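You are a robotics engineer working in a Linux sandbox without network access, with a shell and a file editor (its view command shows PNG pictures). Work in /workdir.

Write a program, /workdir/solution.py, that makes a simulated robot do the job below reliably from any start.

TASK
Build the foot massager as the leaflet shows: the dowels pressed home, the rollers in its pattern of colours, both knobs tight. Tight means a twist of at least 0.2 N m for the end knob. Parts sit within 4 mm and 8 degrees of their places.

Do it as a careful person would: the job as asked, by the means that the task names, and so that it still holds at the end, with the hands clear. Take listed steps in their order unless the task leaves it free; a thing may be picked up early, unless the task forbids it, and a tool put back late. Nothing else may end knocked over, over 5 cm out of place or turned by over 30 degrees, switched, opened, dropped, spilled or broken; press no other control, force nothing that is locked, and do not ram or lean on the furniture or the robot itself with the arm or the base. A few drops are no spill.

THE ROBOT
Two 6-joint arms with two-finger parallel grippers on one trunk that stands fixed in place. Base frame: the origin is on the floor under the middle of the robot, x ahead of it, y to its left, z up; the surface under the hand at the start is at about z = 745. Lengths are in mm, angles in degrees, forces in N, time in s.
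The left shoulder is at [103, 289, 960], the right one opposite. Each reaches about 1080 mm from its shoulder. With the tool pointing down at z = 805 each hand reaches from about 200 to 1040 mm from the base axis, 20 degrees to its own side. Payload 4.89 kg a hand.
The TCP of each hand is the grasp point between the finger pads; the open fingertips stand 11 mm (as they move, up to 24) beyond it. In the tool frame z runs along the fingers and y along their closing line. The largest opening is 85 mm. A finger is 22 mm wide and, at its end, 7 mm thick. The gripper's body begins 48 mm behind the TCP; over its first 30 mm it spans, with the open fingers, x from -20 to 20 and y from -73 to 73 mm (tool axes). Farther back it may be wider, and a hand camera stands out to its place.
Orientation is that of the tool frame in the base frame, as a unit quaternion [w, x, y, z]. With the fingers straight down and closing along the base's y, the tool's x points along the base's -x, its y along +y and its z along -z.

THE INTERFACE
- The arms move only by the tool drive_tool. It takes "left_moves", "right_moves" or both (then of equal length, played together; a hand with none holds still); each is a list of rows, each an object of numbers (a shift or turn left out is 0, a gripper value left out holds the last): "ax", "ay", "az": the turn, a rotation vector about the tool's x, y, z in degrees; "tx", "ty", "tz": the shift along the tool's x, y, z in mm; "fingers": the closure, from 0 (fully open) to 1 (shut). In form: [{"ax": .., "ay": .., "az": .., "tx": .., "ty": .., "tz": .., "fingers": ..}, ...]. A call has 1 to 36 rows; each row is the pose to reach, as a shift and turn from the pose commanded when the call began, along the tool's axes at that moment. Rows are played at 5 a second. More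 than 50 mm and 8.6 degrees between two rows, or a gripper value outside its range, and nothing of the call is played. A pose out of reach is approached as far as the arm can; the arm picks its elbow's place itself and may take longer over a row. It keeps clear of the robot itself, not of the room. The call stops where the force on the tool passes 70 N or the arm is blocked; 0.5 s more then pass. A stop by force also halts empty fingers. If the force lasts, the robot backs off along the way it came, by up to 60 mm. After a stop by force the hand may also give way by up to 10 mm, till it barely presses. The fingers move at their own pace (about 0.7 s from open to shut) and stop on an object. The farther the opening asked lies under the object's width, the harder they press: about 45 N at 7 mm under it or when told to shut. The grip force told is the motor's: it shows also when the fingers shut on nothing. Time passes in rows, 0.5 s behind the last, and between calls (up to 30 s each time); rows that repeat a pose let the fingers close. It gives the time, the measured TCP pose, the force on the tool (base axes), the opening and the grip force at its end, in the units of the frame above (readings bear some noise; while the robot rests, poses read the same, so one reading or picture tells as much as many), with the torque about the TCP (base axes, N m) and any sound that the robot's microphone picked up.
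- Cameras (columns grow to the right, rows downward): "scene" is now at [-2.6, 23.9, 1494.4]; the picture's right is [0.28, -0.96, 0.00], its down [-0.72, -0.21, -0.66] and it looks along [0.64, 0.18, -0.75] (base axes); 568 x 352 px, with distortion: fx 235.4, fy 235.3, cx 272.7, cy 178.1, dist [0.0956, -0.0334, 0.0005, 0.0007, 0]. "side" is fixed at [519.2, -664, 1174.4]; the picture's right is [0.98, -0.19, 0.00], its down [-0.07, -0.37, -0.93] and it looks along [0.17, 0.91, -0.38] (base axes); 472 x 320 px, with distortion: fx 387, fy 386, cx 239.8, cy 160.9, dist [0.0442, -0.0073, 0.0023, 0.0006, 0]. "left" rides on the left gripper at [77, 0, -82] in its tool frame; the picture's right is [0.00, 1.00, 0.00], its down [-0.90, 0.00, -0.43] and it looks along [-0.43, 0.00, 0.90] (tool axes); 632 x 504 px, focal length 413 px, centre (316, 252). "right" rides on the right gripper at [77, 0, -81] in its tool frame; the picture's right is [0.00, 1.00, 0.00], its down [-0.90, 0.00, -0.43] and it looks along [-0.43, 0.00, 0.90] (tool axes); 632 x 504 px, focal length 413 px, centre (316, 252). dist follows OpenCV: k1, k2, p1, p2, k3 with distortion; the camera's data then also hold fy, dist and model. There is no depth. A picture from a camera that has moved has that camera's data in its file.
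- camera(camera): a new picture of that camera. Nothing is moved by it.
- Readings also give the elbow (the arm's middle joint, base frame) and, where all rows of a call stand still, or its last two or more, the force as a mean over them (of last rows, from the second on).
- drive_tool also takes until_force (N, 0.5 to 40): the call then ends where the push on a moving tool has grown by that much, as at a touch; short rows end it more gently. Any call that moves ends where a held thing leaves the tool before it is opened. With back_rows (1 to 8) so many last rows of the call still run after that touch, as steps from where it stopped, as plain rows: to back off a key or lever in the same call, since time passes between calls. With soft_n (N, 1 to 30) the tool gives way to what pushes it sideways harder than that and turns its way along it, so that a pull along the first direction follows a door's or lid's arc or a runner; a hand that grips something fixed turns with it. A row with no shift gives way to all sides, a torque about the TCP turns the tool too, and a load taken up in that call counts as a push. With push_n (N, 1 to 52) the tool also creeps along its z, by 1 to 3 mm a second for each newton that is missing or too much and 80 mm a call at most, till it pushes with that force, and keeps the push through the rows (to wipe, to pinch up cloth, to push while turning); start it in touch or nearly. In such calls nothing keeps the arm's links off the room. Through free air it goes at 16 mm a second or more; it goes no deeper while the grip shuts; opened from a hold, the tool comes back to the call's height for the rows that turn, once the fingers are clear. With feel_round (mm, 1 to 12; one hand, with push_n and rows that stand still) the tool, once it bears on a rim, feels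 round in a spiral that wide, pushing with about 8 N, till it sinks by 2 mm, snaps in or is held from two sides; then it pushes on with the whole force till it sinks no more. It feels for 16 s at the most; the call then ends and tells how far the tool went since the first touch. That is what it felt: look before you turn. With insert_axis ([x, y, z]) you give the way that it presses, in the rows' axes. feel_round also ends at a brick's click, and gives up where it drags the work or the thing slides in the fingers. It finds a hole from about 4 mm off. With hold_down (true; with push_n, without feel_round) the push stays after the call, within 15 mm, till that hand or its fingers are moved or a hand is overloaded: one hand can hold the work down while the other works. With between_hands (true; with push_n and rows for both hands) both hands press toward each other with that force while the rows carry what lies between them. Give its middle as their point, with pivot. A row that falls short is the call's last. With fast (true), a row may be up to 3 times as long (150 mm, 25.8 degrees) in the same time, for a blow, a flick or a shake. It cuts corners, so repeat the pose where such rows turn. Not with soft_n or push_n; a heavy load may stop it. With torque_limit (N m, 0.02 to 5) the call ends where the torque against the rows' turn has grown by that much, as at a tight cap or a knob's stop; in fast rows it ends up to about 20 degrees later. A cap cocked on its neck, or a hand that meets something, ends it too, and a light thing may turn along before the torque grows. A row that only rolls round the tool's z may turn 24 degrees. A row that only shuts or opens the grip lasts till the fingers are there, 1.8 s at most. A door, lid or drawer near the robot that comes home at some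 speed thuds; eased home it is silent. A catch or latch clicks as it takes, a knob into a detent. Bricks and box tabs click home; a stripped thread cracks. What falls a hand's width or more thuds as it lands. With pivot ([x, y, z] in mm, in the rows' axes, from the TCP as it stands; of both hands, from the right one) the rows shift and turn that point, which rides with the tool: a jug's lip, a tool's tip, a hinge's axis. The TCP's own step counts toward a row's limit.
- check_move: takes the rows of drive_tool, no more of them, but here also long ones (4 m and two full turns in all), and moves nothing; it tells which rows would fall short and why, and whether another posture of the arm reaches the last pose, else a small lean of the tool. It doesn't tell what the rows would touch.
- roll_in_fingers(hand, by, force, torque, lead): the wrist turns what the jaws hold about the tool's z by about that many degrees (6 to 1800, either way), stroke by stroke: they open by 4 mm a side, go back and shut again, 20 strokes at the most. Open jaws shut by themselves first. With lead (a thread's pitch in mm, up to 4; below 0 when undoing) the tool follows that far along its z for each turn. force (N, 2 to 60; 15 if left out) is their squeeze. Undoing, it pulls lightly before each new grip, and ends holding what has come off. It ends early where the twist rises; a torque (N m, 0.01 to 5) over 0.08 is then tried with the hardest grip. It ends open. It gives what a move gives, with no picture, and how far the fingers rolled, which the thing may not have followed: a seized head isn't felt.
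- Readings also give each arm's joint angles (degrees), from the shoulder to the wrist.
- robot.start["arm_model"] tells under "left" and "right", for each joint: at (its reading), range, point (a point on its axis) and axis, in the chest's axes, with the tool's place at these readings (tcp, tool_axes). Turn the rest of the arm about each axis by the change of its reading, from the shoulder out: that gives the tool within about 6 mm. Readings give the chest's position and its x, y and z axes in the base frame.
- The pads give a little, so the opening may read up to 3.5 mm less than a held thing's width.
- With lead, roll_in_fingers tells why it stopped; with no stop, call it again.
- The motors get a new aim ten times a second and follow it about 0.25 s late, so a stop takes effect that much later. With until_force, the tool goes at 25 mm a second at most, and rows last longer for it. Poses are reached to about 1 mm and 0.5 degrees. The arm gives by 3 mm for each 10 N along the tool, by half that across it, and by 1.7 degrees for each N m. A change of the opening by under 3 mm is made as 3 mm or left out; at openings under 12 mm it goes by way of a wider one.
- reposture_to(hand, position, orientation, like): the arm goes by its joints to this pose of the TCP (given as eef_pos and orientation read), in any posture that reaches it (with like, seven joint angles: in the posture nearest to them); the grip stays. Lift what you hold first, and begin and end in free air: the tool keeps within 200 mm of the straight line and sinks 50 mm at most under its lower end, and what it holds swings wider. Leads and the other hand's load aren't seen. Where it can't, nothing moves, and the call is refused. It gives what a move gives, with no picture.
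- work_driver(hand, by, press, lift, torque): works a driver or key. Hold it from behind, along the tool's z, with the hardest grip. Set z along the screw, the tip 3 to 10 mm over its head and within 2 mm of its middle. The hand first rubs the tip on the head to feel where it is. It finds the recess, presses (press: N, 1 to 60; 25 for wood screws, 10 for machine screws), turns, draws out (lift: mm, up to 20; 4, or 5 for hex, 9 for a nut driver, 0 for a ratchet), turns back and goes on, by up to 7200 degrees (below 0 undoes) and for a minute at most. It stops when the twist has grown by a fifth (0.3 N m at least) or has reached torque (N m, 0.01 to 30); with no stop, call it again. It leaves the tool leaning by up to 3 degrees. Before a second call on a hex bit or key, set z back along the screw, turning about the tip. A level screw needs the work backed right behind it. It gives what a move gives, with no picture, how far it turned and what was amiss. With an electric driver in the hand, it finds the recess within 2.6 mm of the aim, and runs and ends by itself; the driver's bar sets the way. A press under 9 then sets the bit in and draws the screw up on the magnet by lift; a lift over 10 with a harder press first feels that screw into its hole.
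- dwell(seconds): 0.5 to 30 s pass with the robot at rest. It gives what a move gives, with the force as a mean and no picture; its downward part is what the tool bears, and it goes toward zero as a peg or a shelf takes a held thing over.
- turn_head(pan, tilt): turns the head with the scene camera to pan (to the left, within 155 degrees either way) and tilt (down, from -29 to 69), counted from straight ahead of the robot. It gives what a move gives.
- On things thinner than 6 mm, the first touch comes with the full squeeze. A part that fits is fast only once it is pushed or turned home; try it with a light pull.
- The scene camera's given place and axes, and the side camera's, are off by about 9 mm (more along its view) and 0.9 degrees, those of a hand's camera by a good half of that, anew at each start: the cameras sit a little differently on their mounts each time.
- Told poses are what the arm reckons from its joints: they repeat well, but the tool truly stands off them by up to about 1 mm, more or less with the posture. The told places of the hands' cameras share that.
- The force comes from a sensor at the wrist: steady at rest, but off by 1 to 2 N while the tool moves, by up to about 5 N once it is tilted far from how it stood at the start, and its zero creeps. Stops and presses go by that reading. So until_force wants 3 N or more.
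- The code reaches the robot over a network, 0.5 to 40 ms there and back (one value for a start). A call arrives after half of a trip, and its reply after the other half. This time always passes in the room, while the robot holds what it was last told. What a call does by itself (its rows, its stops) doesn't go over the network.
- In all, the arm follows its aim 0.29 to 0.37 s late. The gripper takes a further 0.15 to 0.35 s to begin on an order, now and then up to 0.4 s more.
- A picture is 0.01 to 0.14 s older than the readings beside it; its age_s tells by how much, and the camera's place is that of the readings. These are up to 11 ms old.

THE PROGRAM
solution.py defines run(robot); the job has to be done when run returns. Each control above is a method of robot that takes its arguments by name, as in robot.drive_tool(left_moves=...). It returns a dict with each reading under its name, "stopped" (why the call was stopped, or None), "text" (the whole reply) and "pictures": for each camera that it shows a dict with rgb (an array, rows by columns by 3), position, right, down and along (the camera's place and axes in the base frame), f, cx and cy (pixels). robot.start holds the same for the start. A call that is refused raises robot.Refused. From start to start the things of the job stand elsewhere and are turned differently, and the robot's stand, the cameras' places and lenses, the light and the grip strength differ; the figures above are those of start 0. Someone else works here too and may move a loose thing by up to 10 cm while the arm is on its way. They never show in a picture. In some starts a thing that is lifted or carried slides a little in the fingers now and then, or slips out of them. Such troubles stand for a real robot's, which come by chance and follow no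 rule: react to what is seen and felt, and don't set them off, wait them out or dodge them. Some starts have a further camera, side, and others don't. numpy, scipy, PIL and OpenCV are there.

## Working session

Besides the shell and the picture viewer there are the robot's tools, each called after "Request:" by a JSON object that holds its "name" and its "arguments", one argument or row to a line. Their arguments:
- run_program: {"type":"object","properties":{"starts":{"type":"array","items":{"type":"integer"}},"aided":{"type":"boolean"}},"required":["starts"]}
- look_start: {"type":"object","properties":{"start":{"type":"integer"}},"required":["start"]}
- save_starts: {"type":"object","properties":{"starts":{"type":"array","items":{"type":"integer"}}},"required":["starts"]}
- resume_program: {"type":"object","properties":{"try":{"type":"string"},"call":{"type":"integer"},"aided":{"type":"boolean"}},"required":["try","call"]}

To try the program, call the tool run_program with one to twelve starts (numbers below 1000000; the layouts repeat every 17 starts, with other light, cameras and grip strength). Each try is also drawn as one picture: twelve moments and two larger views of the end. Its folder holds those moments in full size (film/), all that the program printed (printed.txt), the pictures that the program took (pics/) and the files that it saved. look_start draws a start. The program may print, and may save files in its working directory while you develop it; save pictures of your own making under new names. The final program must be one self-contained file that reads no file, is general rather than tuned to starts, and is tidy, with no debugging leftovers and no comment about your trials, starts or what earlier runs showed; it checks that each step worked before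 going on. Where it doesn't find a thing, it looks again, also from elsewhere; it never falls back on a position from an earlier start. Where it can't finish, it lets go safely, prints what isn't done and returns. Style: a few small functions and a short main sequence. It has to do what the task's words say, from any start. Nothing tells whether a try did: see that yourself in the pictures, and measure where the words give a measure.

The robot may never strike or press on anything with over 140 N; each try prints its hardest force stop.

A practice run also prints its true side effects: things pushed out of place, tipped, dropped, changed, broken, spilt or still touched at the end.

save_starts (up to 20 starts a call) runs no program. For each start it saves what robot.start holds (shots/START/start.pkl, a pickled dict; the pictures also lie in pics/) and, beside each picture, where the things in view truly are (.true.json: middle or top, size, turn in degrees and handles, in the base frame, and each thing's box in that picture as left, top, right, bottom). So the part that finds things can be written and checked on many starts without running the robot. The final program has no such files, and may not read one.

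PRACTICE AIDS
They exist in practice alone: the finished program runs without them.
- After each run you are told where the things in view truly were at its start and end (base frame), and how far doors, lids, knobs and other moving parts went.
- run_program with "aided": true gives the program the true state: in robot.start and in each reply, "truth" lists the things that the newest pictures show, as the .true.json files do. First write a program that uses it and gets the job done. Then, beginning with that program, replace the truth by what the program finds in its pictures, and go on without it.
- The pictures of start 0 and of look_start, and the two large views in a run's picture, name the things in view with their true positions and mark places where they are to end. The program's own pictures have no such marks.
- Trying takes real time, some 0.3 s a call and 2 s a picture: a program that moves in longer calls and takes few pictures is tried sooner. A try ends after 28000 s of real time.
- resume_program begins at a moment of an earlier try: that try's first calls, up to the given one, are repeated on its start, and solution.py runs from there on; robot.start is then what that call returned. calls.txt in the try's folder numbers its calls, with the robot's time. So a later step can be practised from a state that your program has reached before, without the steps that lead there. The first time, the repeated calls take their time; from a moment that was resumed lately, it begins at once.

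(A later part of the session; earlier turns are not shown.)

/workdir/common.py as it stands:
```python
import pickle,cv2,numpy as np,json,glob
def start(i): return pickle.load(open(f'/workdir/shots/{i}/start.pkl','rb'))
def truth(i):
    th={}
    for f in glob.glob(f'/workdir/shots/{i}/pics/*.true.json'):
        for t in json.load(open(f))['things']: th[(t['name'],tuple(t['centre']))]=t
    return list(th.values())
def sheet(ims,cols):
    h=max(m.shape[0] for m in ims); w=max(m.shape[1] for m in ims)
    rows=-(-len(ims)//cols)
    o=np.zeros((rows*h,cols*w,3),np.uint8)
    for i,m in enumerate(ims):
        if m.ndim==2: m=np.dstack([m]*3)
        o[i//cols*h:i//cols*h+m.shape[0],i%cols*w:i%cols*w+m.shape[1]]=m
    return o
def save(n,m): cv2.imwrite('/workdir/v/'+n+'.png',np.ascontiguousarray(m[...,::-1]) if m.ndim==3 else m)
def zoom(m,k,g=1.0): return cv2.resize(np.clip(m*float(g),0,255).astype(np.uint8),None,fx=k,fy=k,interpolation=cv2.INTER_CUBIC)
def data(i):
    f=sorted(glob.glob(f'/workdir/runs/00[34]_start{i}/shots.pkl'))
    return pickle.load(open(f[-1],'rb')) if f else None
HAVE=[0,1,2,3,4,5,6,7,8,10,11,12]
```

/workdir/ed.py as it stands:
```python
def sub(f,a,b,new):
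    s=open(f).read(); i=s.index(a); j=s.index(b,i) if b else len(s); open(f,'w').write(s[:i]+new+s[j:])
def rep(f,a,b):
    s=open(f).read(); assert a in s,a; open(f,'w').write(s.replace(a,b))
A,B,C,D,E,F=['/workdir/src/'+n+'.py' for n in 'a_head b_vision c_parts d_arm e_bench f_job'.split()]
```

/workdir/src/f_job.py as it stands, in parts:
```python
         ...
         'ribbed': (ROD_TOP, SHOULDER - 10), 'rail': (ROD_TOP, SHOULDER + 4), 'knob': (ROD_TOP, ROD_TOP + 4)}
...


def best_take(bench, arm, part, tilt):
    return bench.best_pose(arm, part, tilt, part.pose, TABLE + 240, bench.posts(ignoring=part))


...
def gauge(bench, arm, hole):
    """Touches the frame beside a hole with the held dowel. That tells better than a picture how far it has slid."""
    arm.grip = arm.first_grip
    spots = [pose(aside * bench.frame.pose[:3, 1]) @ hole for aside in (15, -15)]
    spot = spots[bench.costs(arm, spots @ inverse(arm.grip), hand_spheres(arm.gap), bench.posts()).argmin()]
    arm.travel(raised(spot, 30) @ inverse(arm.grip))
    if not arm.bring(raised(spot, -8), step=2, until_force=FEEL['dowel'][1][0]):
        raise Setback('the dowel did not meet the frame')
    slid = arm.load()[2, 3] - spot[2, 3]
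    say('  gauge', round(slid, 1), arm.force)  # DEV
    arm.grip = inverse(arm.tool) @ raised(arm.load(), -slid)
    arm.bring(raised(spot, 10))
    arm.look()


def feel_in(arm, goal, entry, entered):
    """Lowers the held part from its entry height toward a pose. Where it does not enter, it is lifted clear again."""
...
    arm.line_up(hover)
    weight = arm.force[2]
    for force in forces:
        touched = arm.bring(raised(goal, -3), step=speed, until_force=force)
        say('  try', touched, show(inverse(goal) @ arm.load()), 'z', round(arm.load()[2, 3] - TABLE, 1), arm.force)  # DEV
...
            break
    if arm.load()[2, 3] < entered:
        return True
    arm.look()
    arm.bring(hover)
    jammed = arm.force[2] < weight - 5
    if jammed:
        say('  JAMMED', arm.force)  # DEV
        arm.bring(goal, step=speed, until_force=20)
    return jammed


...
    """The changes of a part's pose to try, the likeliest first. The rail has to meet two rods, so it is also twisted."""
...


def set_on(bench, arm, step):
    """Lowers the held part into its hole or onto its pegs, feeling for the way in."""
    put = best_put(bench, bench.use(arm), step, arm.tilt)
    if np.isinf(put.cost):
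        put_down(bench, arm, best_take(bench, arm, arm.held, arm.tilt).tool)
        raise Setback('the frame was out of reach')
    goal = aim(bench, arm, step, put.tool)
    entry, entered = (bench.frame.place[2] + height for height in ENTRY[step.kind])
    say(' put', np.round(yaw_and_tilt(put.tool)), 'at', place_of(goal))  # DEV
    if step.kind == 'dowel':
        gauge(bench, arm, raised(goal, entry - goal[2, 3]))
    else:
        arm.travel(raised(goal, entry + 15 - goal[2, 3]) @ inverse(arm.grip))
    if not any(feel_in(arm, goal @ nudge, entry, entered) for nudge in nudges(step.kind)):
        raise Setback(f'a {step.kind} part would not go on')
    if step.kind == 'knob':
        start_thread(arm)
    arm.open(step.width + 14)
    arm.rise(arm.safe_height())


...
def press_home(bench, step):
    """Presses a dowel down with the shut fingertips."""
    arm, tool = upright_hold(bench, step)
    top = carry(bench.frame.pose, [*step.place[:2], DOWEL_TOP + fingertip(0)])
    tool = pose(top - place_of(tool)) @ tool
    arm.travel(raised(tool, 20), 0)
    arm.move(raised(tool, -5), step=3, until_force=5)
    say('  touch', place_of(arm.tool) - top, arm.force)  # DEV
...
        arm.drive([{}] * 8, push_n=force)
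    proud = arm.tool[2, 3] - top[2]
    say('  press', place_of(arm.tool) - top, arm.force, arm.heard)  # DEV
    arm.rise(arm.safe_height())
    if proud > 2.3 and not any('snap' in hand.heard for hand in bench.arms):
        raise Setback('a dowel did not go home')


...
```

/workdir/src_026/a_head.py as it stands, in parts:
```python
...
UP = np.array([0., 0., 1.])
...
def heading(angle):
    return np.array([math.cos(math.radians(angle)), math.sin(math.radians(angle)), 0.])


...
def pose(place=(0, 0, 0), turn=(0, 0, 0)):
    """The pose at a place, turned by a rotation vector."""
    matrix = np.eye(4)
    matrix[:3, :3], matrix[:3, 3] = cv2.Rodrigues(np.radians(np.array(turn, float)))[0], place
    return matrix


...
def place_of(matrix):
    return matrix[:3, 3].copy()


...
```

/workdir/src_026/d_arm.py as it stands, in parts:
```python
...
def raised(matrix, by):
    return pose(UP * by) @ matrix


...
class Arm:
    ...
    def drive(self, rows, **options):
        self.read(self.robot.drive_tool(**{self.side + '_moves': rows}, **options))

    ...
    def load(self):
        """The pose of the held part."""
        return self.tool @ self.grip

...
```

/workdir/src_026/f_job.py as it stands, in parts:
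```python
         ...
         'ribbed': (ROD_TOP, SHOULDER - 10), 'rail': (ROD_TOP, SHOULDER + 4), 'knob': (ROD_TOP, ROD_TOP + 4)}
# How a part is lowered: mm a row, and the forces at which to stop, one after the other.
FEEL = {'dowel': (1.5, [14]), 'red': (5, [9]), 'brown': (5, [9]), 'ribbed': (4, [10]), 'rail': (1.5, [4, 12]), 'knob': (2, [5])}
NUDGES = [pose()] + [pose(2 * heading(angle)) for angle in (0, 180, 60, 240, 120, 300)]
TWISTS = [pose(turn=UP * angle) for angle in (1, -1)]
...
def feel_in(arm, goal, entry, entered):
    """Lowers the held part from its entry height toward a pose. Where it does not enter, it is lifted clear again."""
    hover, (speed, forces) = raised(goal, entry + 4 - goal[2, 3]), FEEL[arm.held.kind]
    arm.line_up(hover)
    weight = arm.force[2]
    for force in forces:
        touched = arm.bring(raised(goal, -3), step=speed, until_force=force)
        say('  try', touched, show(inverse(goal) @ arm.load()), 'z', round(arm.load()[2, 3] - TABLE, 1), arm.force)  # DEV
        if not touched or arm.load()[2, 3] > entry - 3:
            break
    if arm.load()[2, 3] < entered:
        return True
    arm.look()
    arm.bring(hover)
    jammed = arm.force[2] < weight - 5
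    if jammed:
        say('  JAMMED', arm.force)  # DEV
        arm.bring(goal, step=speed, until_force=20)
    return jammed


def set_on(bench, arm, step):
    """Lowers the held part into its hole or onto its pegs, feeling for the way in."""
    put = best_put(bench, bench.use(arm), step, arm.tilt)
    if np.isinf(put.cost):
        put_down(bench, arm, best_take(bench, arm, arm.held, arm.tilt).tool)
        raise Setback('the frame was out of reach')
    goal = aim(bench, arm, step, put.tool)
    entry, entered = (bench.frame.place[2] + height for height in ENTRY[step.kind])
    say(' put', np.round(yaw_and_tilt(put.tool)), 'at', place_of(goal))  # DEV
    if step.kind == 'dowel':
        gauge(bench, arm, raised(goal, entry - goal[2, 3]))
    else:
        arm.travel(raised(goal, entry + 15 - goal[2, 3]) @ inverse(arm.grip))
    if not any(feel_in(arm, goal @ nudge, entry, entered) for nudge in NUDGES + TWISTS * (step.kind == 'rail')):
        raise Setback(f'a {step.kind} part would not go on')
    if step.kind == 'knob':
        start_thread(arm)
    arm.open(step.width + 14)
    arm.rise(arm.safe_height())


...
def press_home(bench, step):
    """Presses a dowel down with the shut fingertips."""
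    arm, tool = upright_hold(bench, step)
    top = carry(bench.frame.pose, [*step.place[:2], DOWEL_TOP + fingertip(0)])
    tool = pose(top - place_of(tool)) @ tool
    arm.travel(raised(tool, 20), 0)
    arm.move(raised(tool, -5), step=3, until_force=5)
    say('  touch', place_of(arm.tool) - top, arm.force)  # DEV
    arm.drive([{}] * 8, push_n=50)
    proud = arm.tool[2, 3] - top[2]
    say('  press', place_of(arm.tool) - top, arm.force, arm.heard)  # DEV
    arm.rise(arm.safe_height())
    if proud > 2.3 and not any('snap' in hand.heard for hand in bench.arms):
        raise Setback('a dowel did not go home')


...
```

```bash
cd /workdir && rm -rf src_026 && cp -r src src_026 && python3 - <<'E'
from ed import *
sub(F,"# How a part is lowered","\n\ndef best_take",'''# How a part is felt in: mm a row, the forces at which to stop, one after the other, and the mm between two places tried.
FEEL = {'dowel': (1.5, [14, 18], 1.7), 'red': (5, [9], 2.5), 'brown': (5, [9], 2.5), 'ribbed': (4, [10], 2.5),
        'rail': (1.5, [4, 12], 1.2), 'knob': (2, [5], 2)}
LATTICE = sorted((i * heading(0) + j * heading(60) for i, j in product(range(-2, 3), repeat=2) if abs(i + j) < 3), key=np.linalg.norm)
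''')
rep(F,"hover, (speed, forces) = raised","hover, (speed, forces, _) = raised")
rep(F,"if not touched or arm.load()[2, 3] > entry - 3:","if not touched or arm.load()[2, 3] > (entry + entered) / 2:")
rep(F,"for nudge in NUDGES + TWISTS * (step.kind == 'rail')):","for nudge in nudges(step.kind)):")
rep(F,"def set_on(bench","""def nudges(kind):
    \"\"\"The changes of a part's pose to try, the likeliest first. The rail has to meet two rods, so it is also twisted.\"\"\"
    rounds = {'rail': ((0, 19), (.7, 7), (-.7, 7)), 'dowel': ((0, 13),)}.get(kind, ((0, 7),))
    return [pose(FEEL[kind][2] * spot, UP * twist) for twist, count in rounds for spot in LATTICE[:count]]


def set_on(bench""")
rep(F,"    arm.drive([{}] * 8, push_n=50)\n","    for force in (25, 50):\n        arm.drive([{}] * 8, push_n=force)\n")
E
python3 - <<'E'
from dev import *
print(np.array([place_of(n)[:2] for n in nudges('rail')]).round(1).tolist())
E
grep -n "70\|force" runs/026_start34/log.txt | grep -i "stop\|passed" | head -5; grep -n -B3 -A3 "passed\|70 N" runs/026_start34/log.txt | cut -c1-200 | head -30
```

```text
[[0.0, 0.0], [-0.6, 1.0], [0.6, -1.0], [-1.2, 0.0], [-0.6, -1.0], [0.6, 1.0], [1.2, 0.0], [-1.8, 1.0], [-1.8, -1.0], [0.0, 2.1], [-0.0, -2.1], [1.8, 1.0], [1.8, -1.0], [-1.2, 2.1], [1.2, -2.1], [-2.4, 0.0], [-1.2, -2.1], [1.2, 2.1], [2.4, 0.0], [0.0, 0.0], [-0.6, 1.0], [0.6, -1.0], [-1.2, 0.0], [-0.6, -1.0], [0.6, 1.0], [1.2, 0.0], [0.0, 0.0], [-0.6, 1.0], [0.6, -1.0], [-1.2, 0.0], [-0.6, -1.0], [0.6, 1.0], [1.2, 0.0]]
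19:   ! 57 98 drive_tool snap stopped in row 6 (left hand): the force on the tool passed its limit at 70 N (the readings are from after the stop); the
16-  frame 0.87 [-0.2  0.3  0.4  0. ] truth None
17-  on 0.83 [-0.4  0.6  0.4  0.9  0.7  0. ]
18-  touch [ 0.73 -0.05  5.68] [ 0.1 -0.2  1.3]
19:   ! 57 98 drive_tool snap stopped in row 6 (left hand): the force on the tool passed its limit at 70 N (the readings are from after the stop); the
20-  press [ 2.73 -0.15 -0.22] [-0.3 -0.1  2.4] snap
21-STEP dowel [-27.   0.   7.] call 58 t 98.8
22- cost [0. 5.]
```

```bash
cd /workdir && python3 - <<'E'
from ed import *
sub(F,"# How a part is felt in","LATTICE =",'''# How a part is felt in: mm a row, the forces at which to stop in turn, how many places are tried and how far apart.
Feel = namedtuple('Feel', 'speed forces places spacing')
FEEL = {'dowel': Feel(1.5, [14, 18], 13, 1.7), 'red': Feel(5, [9], 7, 2.3), 'brown': Feel(5, [9], 7, 2.3),
        'ribbed': Feel(4, [10], 7, 2.3), 'rail': Feel(1.5, [4, 12], 19, 1.2), 'knob': Feel(2, [5], 7, 2)}
''')
rep(F,"LATTICE = sorted((i * heading(0) + j * heading(60) for i, j in product(range(-2, 3), repeat=2) if abs(i + j) < 3), key=np.linalg.norm)",
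 "HONEYCOMB = sorted((i * heading(0) + j * heading(60) for i, j in product(range(-2, 3), repeat=2)), key=np.linalg.norm)")
sub(F,"    rounds = {'rail'","\n\ndef set_on","""    feel, twists = FEEL[kind], (0, .7, -.7) if kind == 'rail' else (0,)
    return [pose(feel.spacing * spot, UP * twist) for twist in twists for spot in HONEYCOMB[:feel.places]]
""")
rep(F,"FEEL['dowel'][1][0]","FEEL['dowel'].forces[0]")
rep(F,"hover, (speed, forces, _) = raised(goal, entry + 4 - goal[2, 3]), FEEL[arm.held.kind]","hover, feel = raised(goal, entry + 4 - goal[2, 3]), FEEL[arm.held.kind]")
rep(F,"for force in forces:","for force in feel.forces:")
rep(F,"step=speed, until_force=force","step=feel.speed, until_force=force")
rep(F,"step=speed, until_force=20","step=feel.speed, until_force=20")
E
python3 - <<'E'
from dev import *
print(np.array([place_of(n)[:2] for n in nudges('rail')[:19]]).round(1).tolist())
E
sed -n 1,22p src/f_job.py; ./mk.sh devlog.py
```

```text
[[0.0, 0.0], [-0.6, 1.0], [0.6, -1.0], [-1.2, 0.0], [-0.6, -1.0], [0.6, 1.0], [1.2, 0.0], [-1.8, 1.0], [-1.8, -1.0], [0.0, 2.1], [-0.0, -2.1], [1.8, 1.0], [1.8, -1.0], [-1.2, 2.1], [1.2, -2.1], [-2.4, 0.0], [-1.2, -2.1], [1.2, 2.1], [2.4, 0.0]]


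# ---------------------------------------------------------------- the job

STEPS = ([Part('dowel', pose((x, 0, DOWEL_TOP - 143))) for x in DOWELS]
         + [Part(kind, pose((x, 0, BASE_TOP + 30 * n))) for n, layer in enumerate(STUDDED_LAYERS) for kind, x in zip(layer, DOWELS)]
         + [Part(kind, pose((x, 0, BASE_TOP + 40 * n))) for n, layer in enumerate(RIBBED_LAYERS) for kind, x in zip(layer, RODS)]
         + [Part('rail', pose(UP * SHOULDER))] + [Part('knob', pose((x, 0, SHOULDER + 16))) for x in RODS])

# The heights of a part's underside where it first meets the frame, and where it is surely on its way.
ENTRY = {'dowel': (BASE_TOP, BASE_TOP - 3.5), 'red': (DOWEL_TOP, DOWEL_TOP - 10), 'brown': (DOWEL_TOP, DOWEL_TOP - 10),
         'ribbed': (ROD_TOP, SHOULDER - 10), 'rail': (ROD_TOP, SHOULDER + 4), 'knob': (ROD_TOP, ROD_TOP + 4)}
# How a part is felt in: mm a row, the forces at which to stop in turn, how many places are tried and how far apart.
Feel = namedtuple('Feel', 'speed forces places spacing')
FEEL = {'dowel': Feel(1.5, [14, 18], 13, 1.7), 'red': Feel(5, [9], 7, 2.3), 'brown': Feel(5, [9], 7, 2.3),
        'ribbed': Feel(4, [10], 7, 2.3), 'rail': Feel(1.5, [4, 12], 19, 1.2), 'knob': Feel(2, [5], 7, 2)}
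HONEYCOMB = sorted((i * heading(0) + j * heading(60) for i, j in product(range(-2, 3), repeat=2)), key=np.linalg.norm)


def best_take(bench, arm, part, tilt):
    return bench.best_pose(arm, part, tilt, part.pose, TABLE + 240, bench.posts(ignoring=part))

1214 solution.py
```

Request:
{"name": "run_program", "arguments": {
  "starts": [52,39,40,41,42,44,45,47,48,49]
}}

```text
start 52: the program ran to its end; ended at 226 s after 161 calls; force stops 0; side effects: none; picture: runs/028_start52/film.png
truly, at the start (base frame, mm): massager frame middle [673.0, -333.0, 827.0], turned -135.0 degrees; ribbed roller middle [501.0, -399.0, 765.0], turned 156.0 degrees; ribbed roller middle [991.0, -174.0, 765.0], turned -24.0 degrees; ribbed roller middle [748.0, -352.0, 765.0], turned 35.0 degrees; brown studded roller middle [908.0, -102.0, 760.0], turned 21.0 degrees; red studded roller middle [753.0, -174.0, 760.0], turned -93.0 degrees; brown studded roller middle [573.0, -239.0, 760.0], turned -79.0 degrees; red studded roller middle [552.0, -500.0, 760.0], turned 59.0 degrees; red studded roller middle [822.0, -297.0, 760.0], turned -31.0 degrees; brown studded roller middle [382.0, -511.0, 760.0], turned -164.0 degrees; red studded roller middle [351.0, -594.0, 760.0], turned -101.0 degrees; brown studded roller middle [658.0, -224.0, 760.0], turned 32.0 degrees; ribbed roller middle [904.0, -208.0, 765.0], turned 129.0 degrees; ribbed roller middle [395.0, -431.0, 765.0], turned -30.0 degrees; ribbed roller middle [489.0, -617.0, 765.0], turned -35.0 degrees; side rail middle [911.0, -345.0, 753.0], turned -140.0 degrees
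truly, at the end (base frame, mm): massager frame middle [673.0, -333.0, 827.0], turned -135.0 degrees; ribbed roller middle [501.0, -399.0, 765.0], turned 156.0 degrees; ribbed roller middle [991.0, -174.0, 765.0], turned -24.0 degrees; ribbed roller middle [748.0, -352.0, 765.0], turned 35.0 degrees; brown studded roller middle [908.0, -102.0, 760.0], turned 21.0 degrees; red studded roller middle [753.0, -174.0, 760.0], turned -93.0 degrees; brown studded roller middle [573.0, -239.0, 760.0], turned -79.0 degrees; red studded roller middle [552.0, -500.0, 760.0], turned 59.0 degrees; red studded roller middle [822.0, -297.0, 760.0], turned -31.0 degrees; brown studded roller middle [382.0, -511.0, 760.0], turned -164.0 degrees; red studded roller middle [351.0, -594.0, 760.0], turned -101.0 degrees; brown studded roller middle [658.0, -224.0, 760.0], turned 32.0 degrees; ribbed roller middle [904.0, -208.0, 765.0], turned 129.0 degrees; ribbed roller middle [395.0, -431.0, 765.0], turned -30.0 degrees; ribbed roller middle [489.0, -617.0, 765.0], turned -35.0 degrees; side rail middle [911.0, -345.0, 753.0], turned -140.0 degrees
Setback: the frame and the rail were not both found
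Setback: the frame and the rail were not both found
Setback: the frame and the rail were not both found
Setback: a hand camera could not be calibrated
Setback: the frame and the rail were not both found
Setback: the frame and the rail were not both found
Not done: dowel, dowel, brown, red, red, brown, brown, red, red, brown, ribbed, ribbed, ribbed, ribbed, ribbed, ribbed, rail, knob, knob

start 39: the program ran to its end; ended at 1280 s after 659 calls; force stops 0; side effects: none; picture: runs/028_start39/film.png
truly, at the start (base frame, mm): massager frame middle [716.0, 205.0, 827.0], turned -91.0 degrees; ribbed roller middle [677.0, 419.0, 765.0], turned -65.0 degrees; ribbed roller middle [949.0, 462.0, 765.0], turned 104.0 degrees; ribbed roller middle [581.0, 166.0, 765.0], turned 100.0 degrees; brown studded roller middle [586.0, 342.0, 760.0], turned 149.0 degrees; red studded roller middle [662.0, 541.0, 760.0], turned -30.0 degrees; brown studded roller middle [606.0, -112.0, 760.0], turned 77.0 degrees; red studded roller middle [881.0, -85.0, 760.0], turned -27.0 degrees; red studded roller middle [643.0, 124.0, 760.0], turned 97.0 degrees; brown studded roller middle [834.0, -171.0, 760.0], turned 117.0 degrees; red studded roller middle [683.0, -115.0, 760.0], turned -131.0 degrees; brown studded roller middle [576.0, -37.0, 760.0], turned -2.0 degrees; ribbed roller middle [863.0, 403.0, 765.0], turned 13.0 degrees; ribbed roller middle [652.0, 43.0, 765.0], turned 18.0 degrees; ribbed roller middle [996.0, -114.0, 765.0], turned 52.0 degrees; side rail middle [879.0, 137.0, 753.0], turned -102.0 degrees
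truly, at the end (base frame, mm): massager frame middle [721.0, 207.0, 827.0], turned -91.0 degrees; ribbed roller middle [723.0, 289.0, 821.0], turned -10.0 degrees; ribbed roller middle [723.0, 288.0, 861.0], turned 138.0 degrees; ribbed roller middle [723.0, 288.0, 781.0], turned 167.0 degrees; brown studded roller middle [722.0, 234.0, 776.0], turned 108.0 degrees; red studded roller middle [722.0, 235.0, 866.0], turned 179.0 degrees; brown studded roller middle [721.0, 235.0, 836.0], turned 59.0 degrees; red studded roller middle [721.0, 180.0, 836.0], turned 28.0 degrees; red studded roller middle [721.0, 181.0, 776.0], turned 61.0 degrees; brown studded roller middle [721.0, 180.0, 866.0], turned 161.0 degrees; red studded roller middle [722.0, 235.0, 806.0], turned -158.0 degrees; brown studded roller middle [721.0, 180.0, 806.0], turned -21.0 degrees; ribbed roller middle [720.0, 126.0, 821.0], turned -63.0 degrees; ribbed roller middle [720.0, 127.0, 781.0], turned -26.0 degrees; ribbed roller middle [720.0, 127.0, 861.0], turned 99.0 degrees; side rail middle [721.0, 208.0, 891.0], turned 89.0 degrees
Setback: a ribbed part was no longer in its place
Setback: the fingers missed a knob part

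start 40: the program ran to its end; ended at 1056 s after 549 calls; force stops 0; side effects: none; picture: runs/028_start40/film.png
truly, at the start (base frame, mm): massager frame middle [797.0, 170.0, 827.0], turned -79.0 degrees; ribbed roller middle [666.0, 396.0, 765.0], turned 161.0 degrees; ribbed roller middle [891.0, 96.0, 765.0], turned -89.0 degrees; ribbed roller middle [609.0, -89.0, 765.0], turned -21.0 degrees; brown studded roller middle [857.0, 486.0, 760.0], turned -128.0 degrees; red studded roller middle [707.0, 294.0, 760.0], turned 111.0 degrees; brown studded roller middle [727.0, -157.0, 760.0], turned -173.0 degrees; red studded roller middle [753.0, -6.0, 760.0], turned -161.0 degrees; red studded roller middle [729.0, 497.0, 760.0], turned 140.0 degrees; brown studded roller middle [928.0, -152.0, 760.0], turned -180.0 degrees; red studded roller middle [818.0, -110.0, 760.0], turned 34.0 degrees; brown studded roller middle [657.0, 99.0, 760.0], turned -158.0 degrees; ribbed roller middle [929.0, 378.0, 765.0], turned -95.0 degrees; ribbed roller middle [821.0, -32.0, 765.0], turned -159.0 degrees; ribbed roller middle [648.0, -189.0, 765.0], turned 42.0 degrees; side rail middle [963.0, 181.0, 753.0], turned 90.0 degrees
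truly, at the end (base frame, mm): massager frame middle [798.0, 174.0, 827.0], turned -78.0 degrees; ribbed roller middle [781.0, 254.0, 781.0], turned 92.0 degrees; ribbed roller middle [814.0, 95.0, 861.0], turned -167.0 degrees; ribbed roller middle [814.0, 95.0, 781.0], turned -31.0 degrees; brown studded roller middle [793.0, 201.0, 836.0], turned 127.0 degrees; red studded roller middle [803.0, 148.0, 776.0], turned 67.0 degrees; brown studded roller middle [803.0, 148.0, 806.0], turned -177.0 degrees; red studded roller middle [793.0, 201.0, 806.0], turned -176.0 degrees; red studded roller middle [804.0, 148.0, 836.0], turned 49.0 degrees; brown studded roller middle [804.0, 148.0, 866.0], turned -123.0 degrees; red studded roller middle [793.0, 201.0, 866.0], turned 29.0 degrees; brown studded roller middle [792.0, 200.0, 776.0], turned -169.0 degrees; ribbed roller middle [781.0, 253.0, 821.0], turned -145.0 degrees; ribbed roller middle [781.0, 253.0, 861.0], turned -179.0 degrees; ribbed roller middle [815.0, 95.0, 821.0], turned 34.0 degrees; side rail middle [798.0, 174.0, 891.0], turned -78.0 degrees
Setback: the frame was no longer in its place

start 41: the program ran to its end; ended at 889 s after 518 calls; force stops 0; side effects: none; picture: runs/028_start41/film.png
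truly, at the start (base frame, mm): massager frame middle [766.0, 89.0, 827.0], turned -98.0 degrees; ribbed roller middle [894.0, 254.0, 765.0], turned 168.0 degrees; ribbed roller middle [953.0, 339.0, 765.0], turned -158.0 degrees; ribbed roller middle [989.0, -200.0, 765.0], turned 30.0 degrees; brown studded roller middle [810.0, 273.0, 760.0], turned -42.0 degrees; red studded roller middle [831.0, 389.0, 760.0], turned -146.0 degrees; brown studded roller middle [662.0, -173.0, 760.0], turned 27.0 degrees; red studded roller middle [730.0, -132.0, 760.0], turned 170.0 degrees; red studded roller middle [724.0, 484.0, 760.0], turned 159.0 degrees; brown studded roller middle [758.0, -268.0, 760.0], turned 150.0 degrees; red studded roller middle [675.0, 29.0, 760.0], turned -150.0 degrees; brown studded roller middle [670.0, 249.0, 760.0], turned -10.0 degrees; ribbed roller middle [732.0, 337.0, 765.0], turned -131.0 degrees; ribbed roller middle [847.0, -73.0, 765.0], turned -163.0 degrees; ribbed roller middle [662.0, 178.0, 765.0], turned -22.0 degrees; side rail middle [886.0, 97.0, 753.0], turned 82.0 degrees
truly, at the end (base frame, mm): massager frame middle [765.0, 90.0, 827.0], turned -98.0 degrees; ribbed roller middle [776.0, 171.0, 821.0], turned 122.0 degrees; ribbed roller middle [934.0, 93.0, 764.0], turned 4.0 degrees; ribbed roller middle [776.0, 170.0, 861.0], turned 97.0 degrees; brown studded roller middle [768.0, 117.0, 776.0], turned -106.0 degrees; red studded roller middle [762.0, 63.0, 836.0], turned 125.0 degrees; brown studded roller middle [768.0, 117.0, 836.0], turned 5.0 degrees; red studded roller middle [768.0, 117.0, 806.0], turned -131.0 degrees; red studded roller middle [769.0, 116.0, 866.0], turned 34.0 degrees; brown studded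 roller middle [761.0, 64.0, 866.0], turned -158.0 degrees; red studded roller middle [761.0, 63.0, 776.0], turned 172.0 degrees; brown studded roller middle [762.0, 63.0, 806.0], turned -102.0 degrees; ribbed roller middle [755.0, 10.0, 781.0], turned 155.0 degrees; ribbed roller middle [755.0, 10.0, 821.0], turned -124.0 degrees; ribbed roller middle [776.0, 171.0, 781.0], turned -88.0 degrees; side rail middle [886.0, 97.0, 753.0], turned 82.0 degrees
Setback: a ribbed part slipped out of the fingers
Setback: no ribbed part could be reached
Setback: no ribbed part could be reached
Setback: no ribbed part could be reached
Setback: no ribbed part could be reached
Setback: no ribbed part could be reached
Setback: no ribbed part could be reached
Not done: ribbed, rail, knob, knob

start 42: the program ran to its end; ended at 1100 s after 559 calls; force stops 0; side effects: none; picture: runs/028_start42/film.png
truly, at the start (base frame, mm): massager frame middle [730.0, 115.0, 827.0], turned -90.0 degrees; ribbed roller middle [653.0, 351.0, 765.0], turned 33.0 degrees; ribbed roller middle [658.0, 103.0, 765.0], turned 97.0 degrees; ribbed roller middle [726.0, -158.0, 765.0], turned 13.0 degrees; brown studded roller middle [569.0, 121.0, 760.0], turned 28.0 degrees; red studded roller middle [723.0, 363.0, 760.0], turned 152.0 degrees; brown studded roller middle [809.0, -258.0, 760.0], turned 99.0 degrees; red studded roller middle [649.0, -208.0, 760.0], turned -14.0 degrees; red studded roller middle [880.0, 60.0, 760.0], turned -84.0 degrees; brown studded roller middle [778.0, -72.0, 760.0], turned -59.0 degrees; red studded roller middle [656.0, 18.0, 760.0], turned -111.0 degrees; brown studded roller middle [616.0, 219.0, 760.0], turned -110.0 degrees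; ribbed roller middle [687.0, 277.0, 765.0], turned 40.0 degrees; ribbed roller middle [624.0, -63.0, 765.0], turned 48.0 degrees; ribbed roller middle [583.0, 47.0, 765.0], turned 103.0 degrees; side rail middle [853.0, 277.0, 753.0], turned -106.0 degrees
truly, at the end (base frame, mm): massager frame middle [732.0, 113.0, 827.0], turned -91.0 degrees; ribbed roller middle [732.0, 32.0, 821.0], turned -25.0 degrees; ribbed roller middle [733.0, 193.0, 861.0], turned 49.0 degrees; ribbed roller middle [732.0, 31.0, 861.0], turned 56.0 degrees; brown studded roller middle [733.0, 140.0, 776.0], turned 6.0 degrees; red studded roller middle [733.0, 140.0, 806.0], turned 110.0 degrees; brown studded roller middle [733.0, 86.0, 866.0], turned 113.0 degrees; red studded roller middle [733.0, 85.0, 836.0], turned 44.0 degrees; red studded roller middle [733.0, 140.0, 866.0], turned -117.0 degrees; brown studded roller middle [733.0, 140.0, 836.0], turned -87.0 degrees; red studded roller middle [733.0, 86.0, 776.0], turned -117.0 degrees; brown studded roller middle [733.0, 86.0, 806.0], turned -116.0 degrees; ribbed roller middle [732.0, 32.0, 781.0], turned -6.0 degrees; ribbed roller middle [733.0, 193.0, 821.0], turned 8.0 degrees; ribbed roller middle [733.0, 194.0, 781.0], turned 85.0 degrees; side rail middle [733.0, 112.0, 891.0], turned 89.0 degrees
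Setback: the fingers missed a ribbed part

start 44: the program ran to its end; ended at 938 s after 530 calls; force stops 0; side effects: none; picture: runs/028_start44/film.png
truly, at the start (base frame, mm): massager frame middle [730.0, 115.0, 827.0], turned -90.0 degrees; ribbed roller middle [632.0, 81.0, 765.0], turned -121.0 degrees; ribbed roller middle [621.0, 430.0, 765.0], turned -157.0 degrees; ribbed roller middle [800.0, 34.0, 765.0], turned -104.0 degrees; brown studded roller middle [768.0, 333.0, 760.0], turned -19.0 degrees; red studded roller middle [801.0, 251.0, 760.0], turned -25.0 degrees; brown studded roller middle [647.0, -1.0, 760.0], turned -51.0 degrees; red studded roller middle [749.0, -72.0, 760.0], turned 27.0 degrees; red studded roller middle [799.0, 109.0, 760.0], turned -49.0 degrees; brown studded roller middle [602.0, -88.0, 760.0], turned 40.0 degrees; red studded roller middle [715.0, -245.0, 760.0], turned -151.0 degrees; brown studded roller middle [906.0, 336.0, 760.0], turned -45.0 degrees; ribbed roller middle [595.0, 290.0, 765.0], turned 75.0 degrees; ribbed roller middle [725.0, -143.0, 765.0], turned -12.0 degrees; ribbed roller middle [1011.0, -182.0, 765.0], turned -95.0 degrees; side rail middle [901.0, 90.0, 753.0], turned -107.0 degrees
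truly, at the end (base frame, mm): massager frame middle [730.0, 115.0, 827.0], turned -90.0 degrees; ribbed roller middle [730.0, 196.0, 781.0], turned -161.0 degrees; ribbed roller middle [730.0, 34.0, 821.0], turned 24.0 degrees; ribbed roller middle [730.0, 196.0, 821.0], turned 61.0 degrees; brown studded roller middle [730.0, 142.0, 836.0], turned -60.0 degrees; red studded roller middle [730.0, 88.0, 776.0], turned -64.0 degrees; brown studded roller middle [730.0, 142.0, 776.0], turned -58.0 degrees; red studded roller middle [731.0, 142.0, 806.0], turned 73.0 degrees; red studded roller middle [730.0, 89.0, 836.0], turned -70.0 degrees; brown studded roller middle [730.0, 88.0, 806.0], turned 65.0 degrees; red studded roller middle [730.0, 142.0, 866.0], turned -114.0 degrees; brown studded roller middle [730.0, 89.0, 866.0], turned -106.0 degrees; ribbed roller middle [804.0, 537.0, 764.0], turned -143.0 degrees; ribbed roller middle [729.0, 34.0, 781.0], turned 38.0 degrees; ribbed roller middle [730.0, 196.0, 861.0], turned -33.0 degrees; side rail middle [901.0, 90.0, 753.0], turned -107.0 degrees
Setback: the fingers met something on the way to a red part
Setback: a ribbed part slipped out of the fingers
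Setback: a ribbed part was no longer in its place
Setback: the left arm did not get where it should: stopped in row 6 (left hand): the arm was blocked (forearm on something outside); the commanded pose is now the measured one
Setback: the left arm did not get where it should: stopped in row 2 (left hand): the arm was blocked (forearm on something outside); the commanded pose is now the measured one
Setback: the left arm did not get where it should: stopped in row 2 (left hand): the arm was blocked; the commanded pose is now the measured one
Setback: the left arm did not get where it should: stopped in row 7 (left hand): the arm was blocked; the commanded pose is now the measured one
Setback: the left arm did not get where it should: stopped in row 6 (left hand): the arm was blocked; the commanded pose is now the measured one
Setback: no ribbed part could be reached
Not done: ribbed, rail, knob, knob

start 45: the program ran to its end; ended at 1066 s after 627 calls; force stops 0; side effects: none; picture: runs/028_start45/film.png
truly, at the start (base frame, mm): massager frame middle [691.0, 225.0, 827.0], turned -92.0 degrees; ribbed roller middle [546.0, 188.0, 765.0], turned -88.0 degrees; ribbed roller middle [649.0, 440.0, 765.0], turned 124.0 degrees; ribbed roller middle [653.0, 31.0, 765.0], turned 178.0 degrees; brown studded roller middle [801.0, 555.0, 760.0], turned -51.0 degrees; red studded roller middle [731.0, 567.0, 760.0], turned -105.0 degrees; brown studded roller middle [515.0, 29.0, 760.0], turned 106.0 degrees; red studded roller middle [937.0, -83.0, 760.0], turned 62.0 degrees; red studded roller middle [618.0, 340.0, 760.0], turned 121.0 degrees; brown studded roller middle [757.0, 39.0, 760.0], turned -9.0 degrees; red studded roller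 middle [590.0, 35.0, 760.0], turned 14.0 degrees; brown studded roller middle [856.0, 112.0, 760.0], turned 72.0 degrees; ribbed roller middle [765.0, 216.0, 765.0], turned 136.0 degrees; ribbed roller middle [555.0, 123.0, 765.0], turned 98.0 degrees; ribbed roller middle [577.0, -85.0, 765.0], turned 91.0 degrees; side rail middle [841.0, 301.0, 753.0], turned -90.0 degrees
truly, at the end (base frame, mm): massager frame middle [689.0, 221.0, 827.0], turned -91.0 degrees; ribbed roller middle [690.0, 302.0, 781.0], turned 16.0 degrees; ribbed roller middle [688.0, 140.0, 821.0], turned 43.0 degrees; ribbed roller middle [690.0, 302.0, 821.0], turned -106.0 degrees; brown studded roller middle [688.0, 195.0, 866.0], turned -168.0 degrees; red studded roller middle [688.0, 195.0, 836.0], turned 134.0 degrees; brown studded roller middle [689.0, 194.0, 806.0], turned 86.0 degrees; red studded roller middle [689.0, 247.0, 866.0], turned 75.0 degrees; red studded roller middle [690.0, 248.0, 806.0], turned 131.0 degrees; brown studded roller middle [690.0, 249.0, 776.0], turned -28.0 degrees; red studded roller middle [689.0, 194.0, 776.0], turned 50.0 degrees; brown studded roller middle [689.0, 248.0, 836.0], turned 29.0 degrees; ribbed roller middle [751.0, 136.0, 764.0], turned 171.0 degrees; ribbed roller middle [688.0, 141.0, 781.0], turned 32.0 degrees; ribbed roller middle [690.0, 302.0, 861.0], turned 178.0 degrees; side rail middle [841.0, 301.0, 753.0], turned -90.0 degrees
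Setback: a red part slipped out of the fingers
Setback: a red part slipped out of the fingers
Setback: the fingers missed a ribbed part
Setback: a ribbed part slipped out of the fingers
Setback: no ribbed part could be reached
Setback: no ribbed part could be reached
Setback: no ribbed part could be reached
Setback: no ribbed part could be reached
Setback: no ribbed part could be reached
Setback: no ribbed part could be reached
Not done: ribbed, rail, knob, knob

start 47: the program ran to its end; ended at 697 s after 509 calls; force stops 1, the hardest at 70 N; side effects: none; picture: runs/028_start47/film.png
truly, at the start (base frame, mm): massager frame middle [713.0, 173.0, 827.0], turned -89.0 degrees; ribbed roller middle [795.0, 165.0, 765.0], turned -146.0 degrees; ribbed roller middle [808.0, 546.0, 765.0], turned 25.0 degrees; ribbed roller middle [571.0, -127.0, 765.0], turned 27.0 degrees; brown studded roller middle [751.0, 450.0, 760.0], turned 3.0 degrees; red studded roller middle [582.0, 233.0, 760.0], turned -76.0 degrees; brown studded roller middle [677.0, -9.0, 760.0], turned -75.0 degrees; red studded roller middle [599.0, -53.0, 760.0], turned -62.0 degrees; red studded roller middle [738.0, 9.0, 760.0], turned -5.0 degrees; brown studded roller middle [638.0, 51.0, 760.0], turned -89.0 degrees; red studded roller middle [921.0, 196.0, 760.0], turned 158.0 degrees; brown studded roller middle [611.0, 314.0, 760.0], turned 101.0 degrees; ribbed roller middle [696.0, 357.0, 765.0], turned -142.0 degrees; ribbed roller middle [735.0, -82.0, 765.0], turned -157.0 degrees; ribbed roller middle [565.0, 25.0, 765.0], turned 15.0 degrees; side rail middle [877.0, 386.0, 753.0], turned 76.0 degrees
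truly, at the end (base frame, mm): massager frame middle [713.0, 173.0, 827.0], turned -89.0 degrees; ribbed roller middle [795.0, 165.0, 765.0], turned -146.0 degrees; ribbed roller middle [808.0, 546.0, 765.0], turned 25.0 degrees; ribbed roller middle [571.0, -127.0, 765.0], turned 27.0 degrees; brown studded roller middle [751.0, 450.0, 760.0], turned 3.0 degrees; red studded roller middle [583.0, 234.0, 760.0], turned -75.0 degrees; brown studded roller middle [677.0, -9.0, 760.0], turned -75.0 degrees; red studded roller middle [599.0, -53.0, 760.0], turned -62.0 degrees; red studded roller middle [738.0, 9.0, 760.0], turned -5.0 degrees; brown studded roller middle [712.0, 200.0, 776.0], turned -124.0 degrees; red studded roller middle [921.0, 196.0, 760.0], turned 158.0 degrees; brown studded roller middle [611.0, 314.0, 760.0], turned 101.0 degrees; ribbed roller middle [696.0, 357.0, 765.0], turned -142.0 degrees; ribbed roller middle [735.0, -82.0, 765.0], turned -157.0 degrees; ribbed roller middle [565.0, 25.0, 765.0], turned 15.0 degrees; side rail middle [877.0, 386.0, 753.0], turned 76.0 degrees
Setback: a red part would not go on
Setback: a red part would not go on
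Setback: a red part would not go on
Setback: a red part would not go on
Setback: a red part would not go on
Setback: a red part would not go on
Not done: red, red, brown, brown, red, red, brown, ribbed, ribbed, ribbed, ribbed, ribbed, ribbed, rail, knob, knob

start 48: the program ran to its end; ended at 632 s after 394 calls; force stops 0; side effects: none; picture: runs/028_start48/film.png
truly, at the start (base frame, mm): massager frame middle [683.0, 104.0, 827.0], turned -94.0 degrees; ribbed roller middle [576.0, 18.0, 765.0], turned -176.0 degrees; ribbed roller middle [884.0, 258.0, 765.0], turned 7.0 degrees; ribbed roller middle [728.0, -199.0, 765.0], turned -98.0 degrees; brown studded roller middle [580.0, 391.0, 760.0], turned 166.0 degrees; red studded roller middle [597.0, 291.0, 760.0], turned 90.0 degrees; brown studded roller middle [535.0, -153.0, 760.0], turned 70.0 degrees; red studded roller middle [718.0, -137.0, 760.0], turned 95.0 degrees; red studded roller middle [733.0, 378.0, 760.0], turned 165.0 degrees; brown studded roller middle [604.0, -105.0, 760.0], turned -82.0 degrees; red studded roller middle [632.0, -190.0, 760.0], turned -176.0 degrees; brown studded roller middle [679.0, 444.0, 760.0], turned -125.0 degrees; ribbed roller middle [501.0, 135.0, 765.0], turned -114.0 degrees; ribbed roller middle [683.0, -74.0, 765.0], turned -9.0 degrees; ribbed roller middle [572.0, 97.0, 765.0], turned -49.0 degrees; side rail middle [799.0, 111.0, 753.0], turned 86.0 degrees
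truly, at the end (base frame, mm): massager frame middle [683.0, 104.0, 827.0], turned -94.0 degrees; ribbed roller middle [576.0, 18.0, 765.0], turned -176.0 degrees; ribbed roller middle [884.0, 258.0, 765.0], turned 7.0 degrees; ribbed roller middle [728.0, -199.0, 765.0], turned -98.0 degrees; brown studded roller middle [685.0, 131.0, 836.0], turned 115.0 degrees; red studded roller middle [685.0, 131.0, 806.0], turned 41.0 degrees; brown studded roller middle [681.0, 76.0, 806.0], turned 62.0 degrees; red studded roller middle [681.0, 77.0, 776.0], turned 83.0 degrees; red studded roller middle [682.0, 77.0, 836.0], turned 87.0 degrees; brown studded roller middle [685.0, 131.0, 776.0], turned -64.0 degrees; red studded roller middle [669.0, -345.0, 760.0], turned -172.0 degrees; brown studded roller middle [679.0, 444.0, 760.0], turned -125.0 degrees; ribbed roller middle [501.0, 135.0, 765.0], turned -114.0 degrees; ribbed roller middle [683.0, -74.0, 765.0], turned -9.0 degrees; ribbed roller middle [572.0, 97.0, 765.0], turned -49.0 degrees; side rail middle [799.0, 111.0, 753.0], turned 86.0 degrees
Setback: a red part slipped out of the fingers
Setback: no red part could be reached
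Setback: a red part was no longer in its place
Setback: no red part could be reached
Setback: a red part was no longer in its place
Setback: a red part was no longer in its place
Setback: no red part could be reached
Not done: red, brown, ribbed, ribbed, ribbed, ribbed, ribbed, ribbed, rail, knob, knob

start 49: the program ran to its end; ended at 1096 s after 577 calls; force stops 0; side effects: none; picture: runs/028_start49/film.png
truly, at the start (base frame, mm): massager frame middle [746.0, 152.0, 827.0], turned 107.0 degrees; ribbed roller middle [617.0, 63.0, 765.0], turned 157.0 degrees; ribbed roller middle [643.0, 200.0, 765.0], turned -95.0 degrees; ribbed roller middle [578.0, -111.0, 765.0], turned -120.0 degrees; brown studded roller middle [624.0, 306.0, 760.0], turned -178.0 degrees; red studded roller middle [581.0, 389.0, 760.0], turned 139.0 degrees; brown studded roller middle [669.0, -10.0, 760.0], turned -50.0 degrees; red studded roller middle [740.0, -64.0, 760.0], turned 156.0 degrees; red studded roller middle [563.0, 222.0, 760.0], turned -172.0 degrees; brown studded roller middle [802.0, -198.0, 760.0], turned -87.0 degrees; red studded roller middle [857.0, 31.0, 760.0], turned 2.0 degrees; brown studded roller middle [729.0, 401.0, 760.0], turned -116.0 degrees; ribbed roller middle [735.0, 478.0, 765.0], turned 128.0 degrees; ribbed roller middle [558.0, -3.0, 765.0], turned 111.0 degrees; ribbed roller middle [893.0, -227.0, 765.0], turned 34.0 degrees; side rail middle [922.0, 164.0, 753.0], turned -90.0 degrees
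truly, at the end (base frame, mm): massager frame middle [749.0, 152.0, 827.0], turned 106.0 degrees; ribbed roller middle [772.0, 74.0, 781.0], turned 122.0 degrees; ribbed roller middle [726.0, 230.0, 781.0], turned -114.0 degrees; ribbed roller middle [772.0, 74.0, 821.0], turned -130.0 degrees; brown studded roller middle [757.0, 126.0, 806.0], turned 153.0 degrees; red studded roller middle [757.0, 126.0, 836.0], turned 83.0 degrees; brown studded roller middle [741.0, 177.0, 776.0], turned -40.0 degrees; red studded roller middle [741.0, 178.0, 806.0], turned 159.0 degrees; red studded roller middle [757.0, 126.0, 776.0], turned 170.0 degrees; brown studded roller middle [757.0, 126.0, 866.0], turned -9.0 degrees; red studded roller middle [741.0, 178.0, 866.0], turned -28.0 degrees; brown studded roller middle [742.0, 178.0, 836.0], turned -114.0 degrees; ribbed roller middle [727.0, 230.0, 861.0], turned -4.0 degrees; ribbed roller middle [726.0, 230.0, 821.0], turned 87.0 degrees; ribbed roller middle [771.0, 74.0, 861.0], turned 100.0 degrees; side rail middle [749.0, 152.0, 891.0], turned -74.0 degrees
Setback: a knob part slipped out of the fingers
```

```bash
cd /workdir
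for s in 41 44 45 48 49; do echo "== $s"; grep -B5 -A1 "SETBACK.*slipped" runs/028_start$s/log.txt | cut -c1-130; done; echo; head -24 runs/028_start52/log.txt | cut -c1-260
```

```text
== 41
 cost [ 7. 14.]
 pick ribbed [954.17 339.26 745.  ] left [  0. -14.]
  seen 1.0 [-0.99 -0.    0.  ]
  gap 38.4 [-0.2 -0.2 -0.1  0.1 -0.1  0. ]
   ! 329 595 drive_tool thud stopped in row 7 (left hand): the held thing left the tool; the commanded pose is now the measured on
SETBACK 329 a ribbed part slipped out of the fingers
  planks [(array([765.79,  91.02, 745.39]), np.float64(0.7)), (array([886.13,  97.05, 744.43]), np.float64(0.28))]
== 44
 cost [ 0. 26.]
 pick ribbed [594.46 289.9  745.  ] left [ 0. -0.]
  seen 0.96 [-0.8   0.62  0.  ]
  gap 37.6 [-0.4  0.4 -0.3 -0.   0.2  0.3]
   ! 297 543 drive_tool thud stopped in row 6 (left hand): the held thing left the tool; the commanded pose is now the measured on
SETBACK 297 a ribbed part slipped out of the fingers
  planks [(array([900.14,  90.2 , 744.16]), np.float64(0.41)), (array([729.4 , 114.56, 743.83]), np.float64(0.84))]
== 45
 cost [ 0. 25.]
 pick red [617.93 339.94 745.  ] left [ 0. -0.]
  seen 0.86 [0.1  0.58 0.  ]
  gap 38.8 [-0.   0.4 -0.3  0.2  0.1  0. ]
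   ! 121 208 drive_tool thud stopped in row 4 (left hand): the held thing left the tool; the commanded pose is now the measured on
SETBACK 121 a red part slipped out of the fingers
  planks [(array([841.3 , 300.72, 744.52]), np.float64(0.37)), (array([690.35, 225.01, 745.04]), np.float64(0.86))]
--
 cost [12. 16.]
 pick red [935.71 -82.74 745.  ] right [ 15. -21.]
  seen 0.77 [ 0.96 -0.36  0.  ]
  gap 37.6 [-0.1 -0.2 -0.2  0.1  0.1  0.1]
   ! 247 434 drive_tool thud stopped in row 6 (right hand): the held thing left the tool; the commanded pose is now the measured o
SETBACK 247 a red part slipped out of the fingers
  planks [(array([840.88, 300.51, 745.58]), np.float64(0.36)), (array([690.33, 225.37, 744.04]), np.float64(0.82))]
--
 cost [ 9. 11.]
 pick ribbed [764.14 215.11 745.  ] left [-225.   -7.]
  seen 0.99 [0.85 1.67 0.  ]
  gap 38.8 [ 0.5  0.  -0.2  0.3  0.1  0.3]
   ! 433 764 drive_tool thud stopped in row 6 (left hand): the held thing left the tool; the commanded pose is now the measured on
SETBACK 433 a ribbed part slipped out of the fingers
  planks [(array([840.53, 300.69, 745.01]), np.float64(0.42)), (array([688.9 , 222.83, 745.07]), np.float64(0.74))]
== 48
STEP red [27.  0. 46.] call 130 t 205.3
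 cost [ 0. 14.]
 pick red [ 632.64 -191.04  745.  ] right [15. -0.]
  seen 0.85 [-0.37  0.61  0.  ]
  gap 37.9 [ 0.4  0.2 -0.4 -0.  -0.1 -0.1]
SETBACK 137 a red part slipped out of the fingers
   ! 138 222 drive_tool thud 
== 49
 relay 9.04551219143695 7.12736125782372 12.032279086323005
 pick knob [939.97 332.69 745.  ] left [  0. -14.]
  seen 0.98 [-1.06  0.47  0.  ]
  gap 28.8 [-0.8  0.2 -0.6  0.   0.  -0.2]
   ! 476 888 drive_tool thud stopped in row 6 (left hand): the held thing left the tool; the commanded pose is now the measured on
SETBACK 476 a knob part slipped out of the fingers
  planks [(array([747.15, 151.15, 743.52]), np.float64(0.58))]

STEP dowel [27.  0.  7.] call 0 t 0
  calib 2 11 [  0.6  -1.8 -13. ] [-0.7  1.3 -0.9  0.5  0.4  0.2 -0.   2.6  9.8  0.3  4.8  6.  -0.7] 0.95 [153 211]
  calib 2 6 [-2.6 -9.6 -5.5] [  0.2  -5.9  12.4   0.4  -0.6  -0.7   2.4 -16.1   9.4  -0.7 -18.   13.6   0.5] 0.9 [ 12 106]
  planks []
SETBACK 27 the frame and the rail were not both found
  calib 2 10 [-0.  -0.3  0.4] [-0.  -0.2  0.1 -0.1  0.1  0.1  0.3  2.8  2.8  0.3 -0.8  3.6  1.2] 0.97 [126 148]
  calib 2 10 [ -1.6   4.9 -18.4] [  1.1  -7.1  17.9  -0.1   0.2   0.2   3.1 -12.8  12.2   1.4  -8.5   2.7   0.4] 0.91 [ 46 154]
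  planks [(array([ 961.12, -530.68,  745.18]), np.float64(0.19))]
SETBACK 53 the frame and the rail were not both found
  calib 2 11 [-0.  -0.1 -0. ] [ 0.1  0.5 -0.5  0.1 -0.1 -0.2  0.8  0.7  6.1  0.9  1.1  3.1 -0.2] 0.97 [120 151]
  calib 2 7 [ -2.7   5.5 -21.1] [  1.5  -6.3  19.6   0.3  -0.   -0.1   3.1 -14.2  13.9   0.9 -11.4   5.9  -0.2] 0.91 [ 47 157]
  planks []
SETBACK 80 the frame and the rail were not both found
  calib 2 11 [ 0.  -0.3  0.5] [ 0.3  0.3 -0.4 -0.  -0.1  0.1  0.9  0.1  2.7 -0.2 -2.9  2.4  0.8] 0.97 [117 148]
  calib 2 9 [ -2.3   6.4 -21.8] [  0.   -7.   16.8   0.2   0.3   0.1   3.3 -22.9  13.6   1.    0.8   9.1   1.2] 0.5 [ 56 169]
SETBACK 106 a hand camera could not be calibrated
  calib 2 10 [ 0.  -0.3  0.4] [-0.9  0.1  0.5  0.1  0.4 -0.1 -0.2  4.7  2.4  0.   2.8  3.6  1. ] 0.97 [120 145]
  calib 2 8 [  1.7   8.9 -11.8] [  0.8  -7.5  14.8  -0.5  -0.1   0.1   2.5 -10.8   8.5   0.8  -2.4   0.3  -0.2] 0.89 [ 34 153]
  planks []
SETBACK 132 the frame and the rail were not both found
  calib 2 11 [-0.   0.1 -0.5] [ 1.4  0.3 -0.8 -0.1 -0.5  0.1  1.4 -3.1  4.  -0.7 -1.8  2.7 -1.8] 0.96 [115 154]
  calib 2 9 [ -3.5   5.  -22.1] [ -1.1  -9.6  17.5   0.5   0.   -0.1   3.3 -19.2  22.5  -3.6  -2.1   8.5   1.4] 0.88 [ 33 147]
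  planks []
SETBACK 159 the frame and the rail were not both found
```

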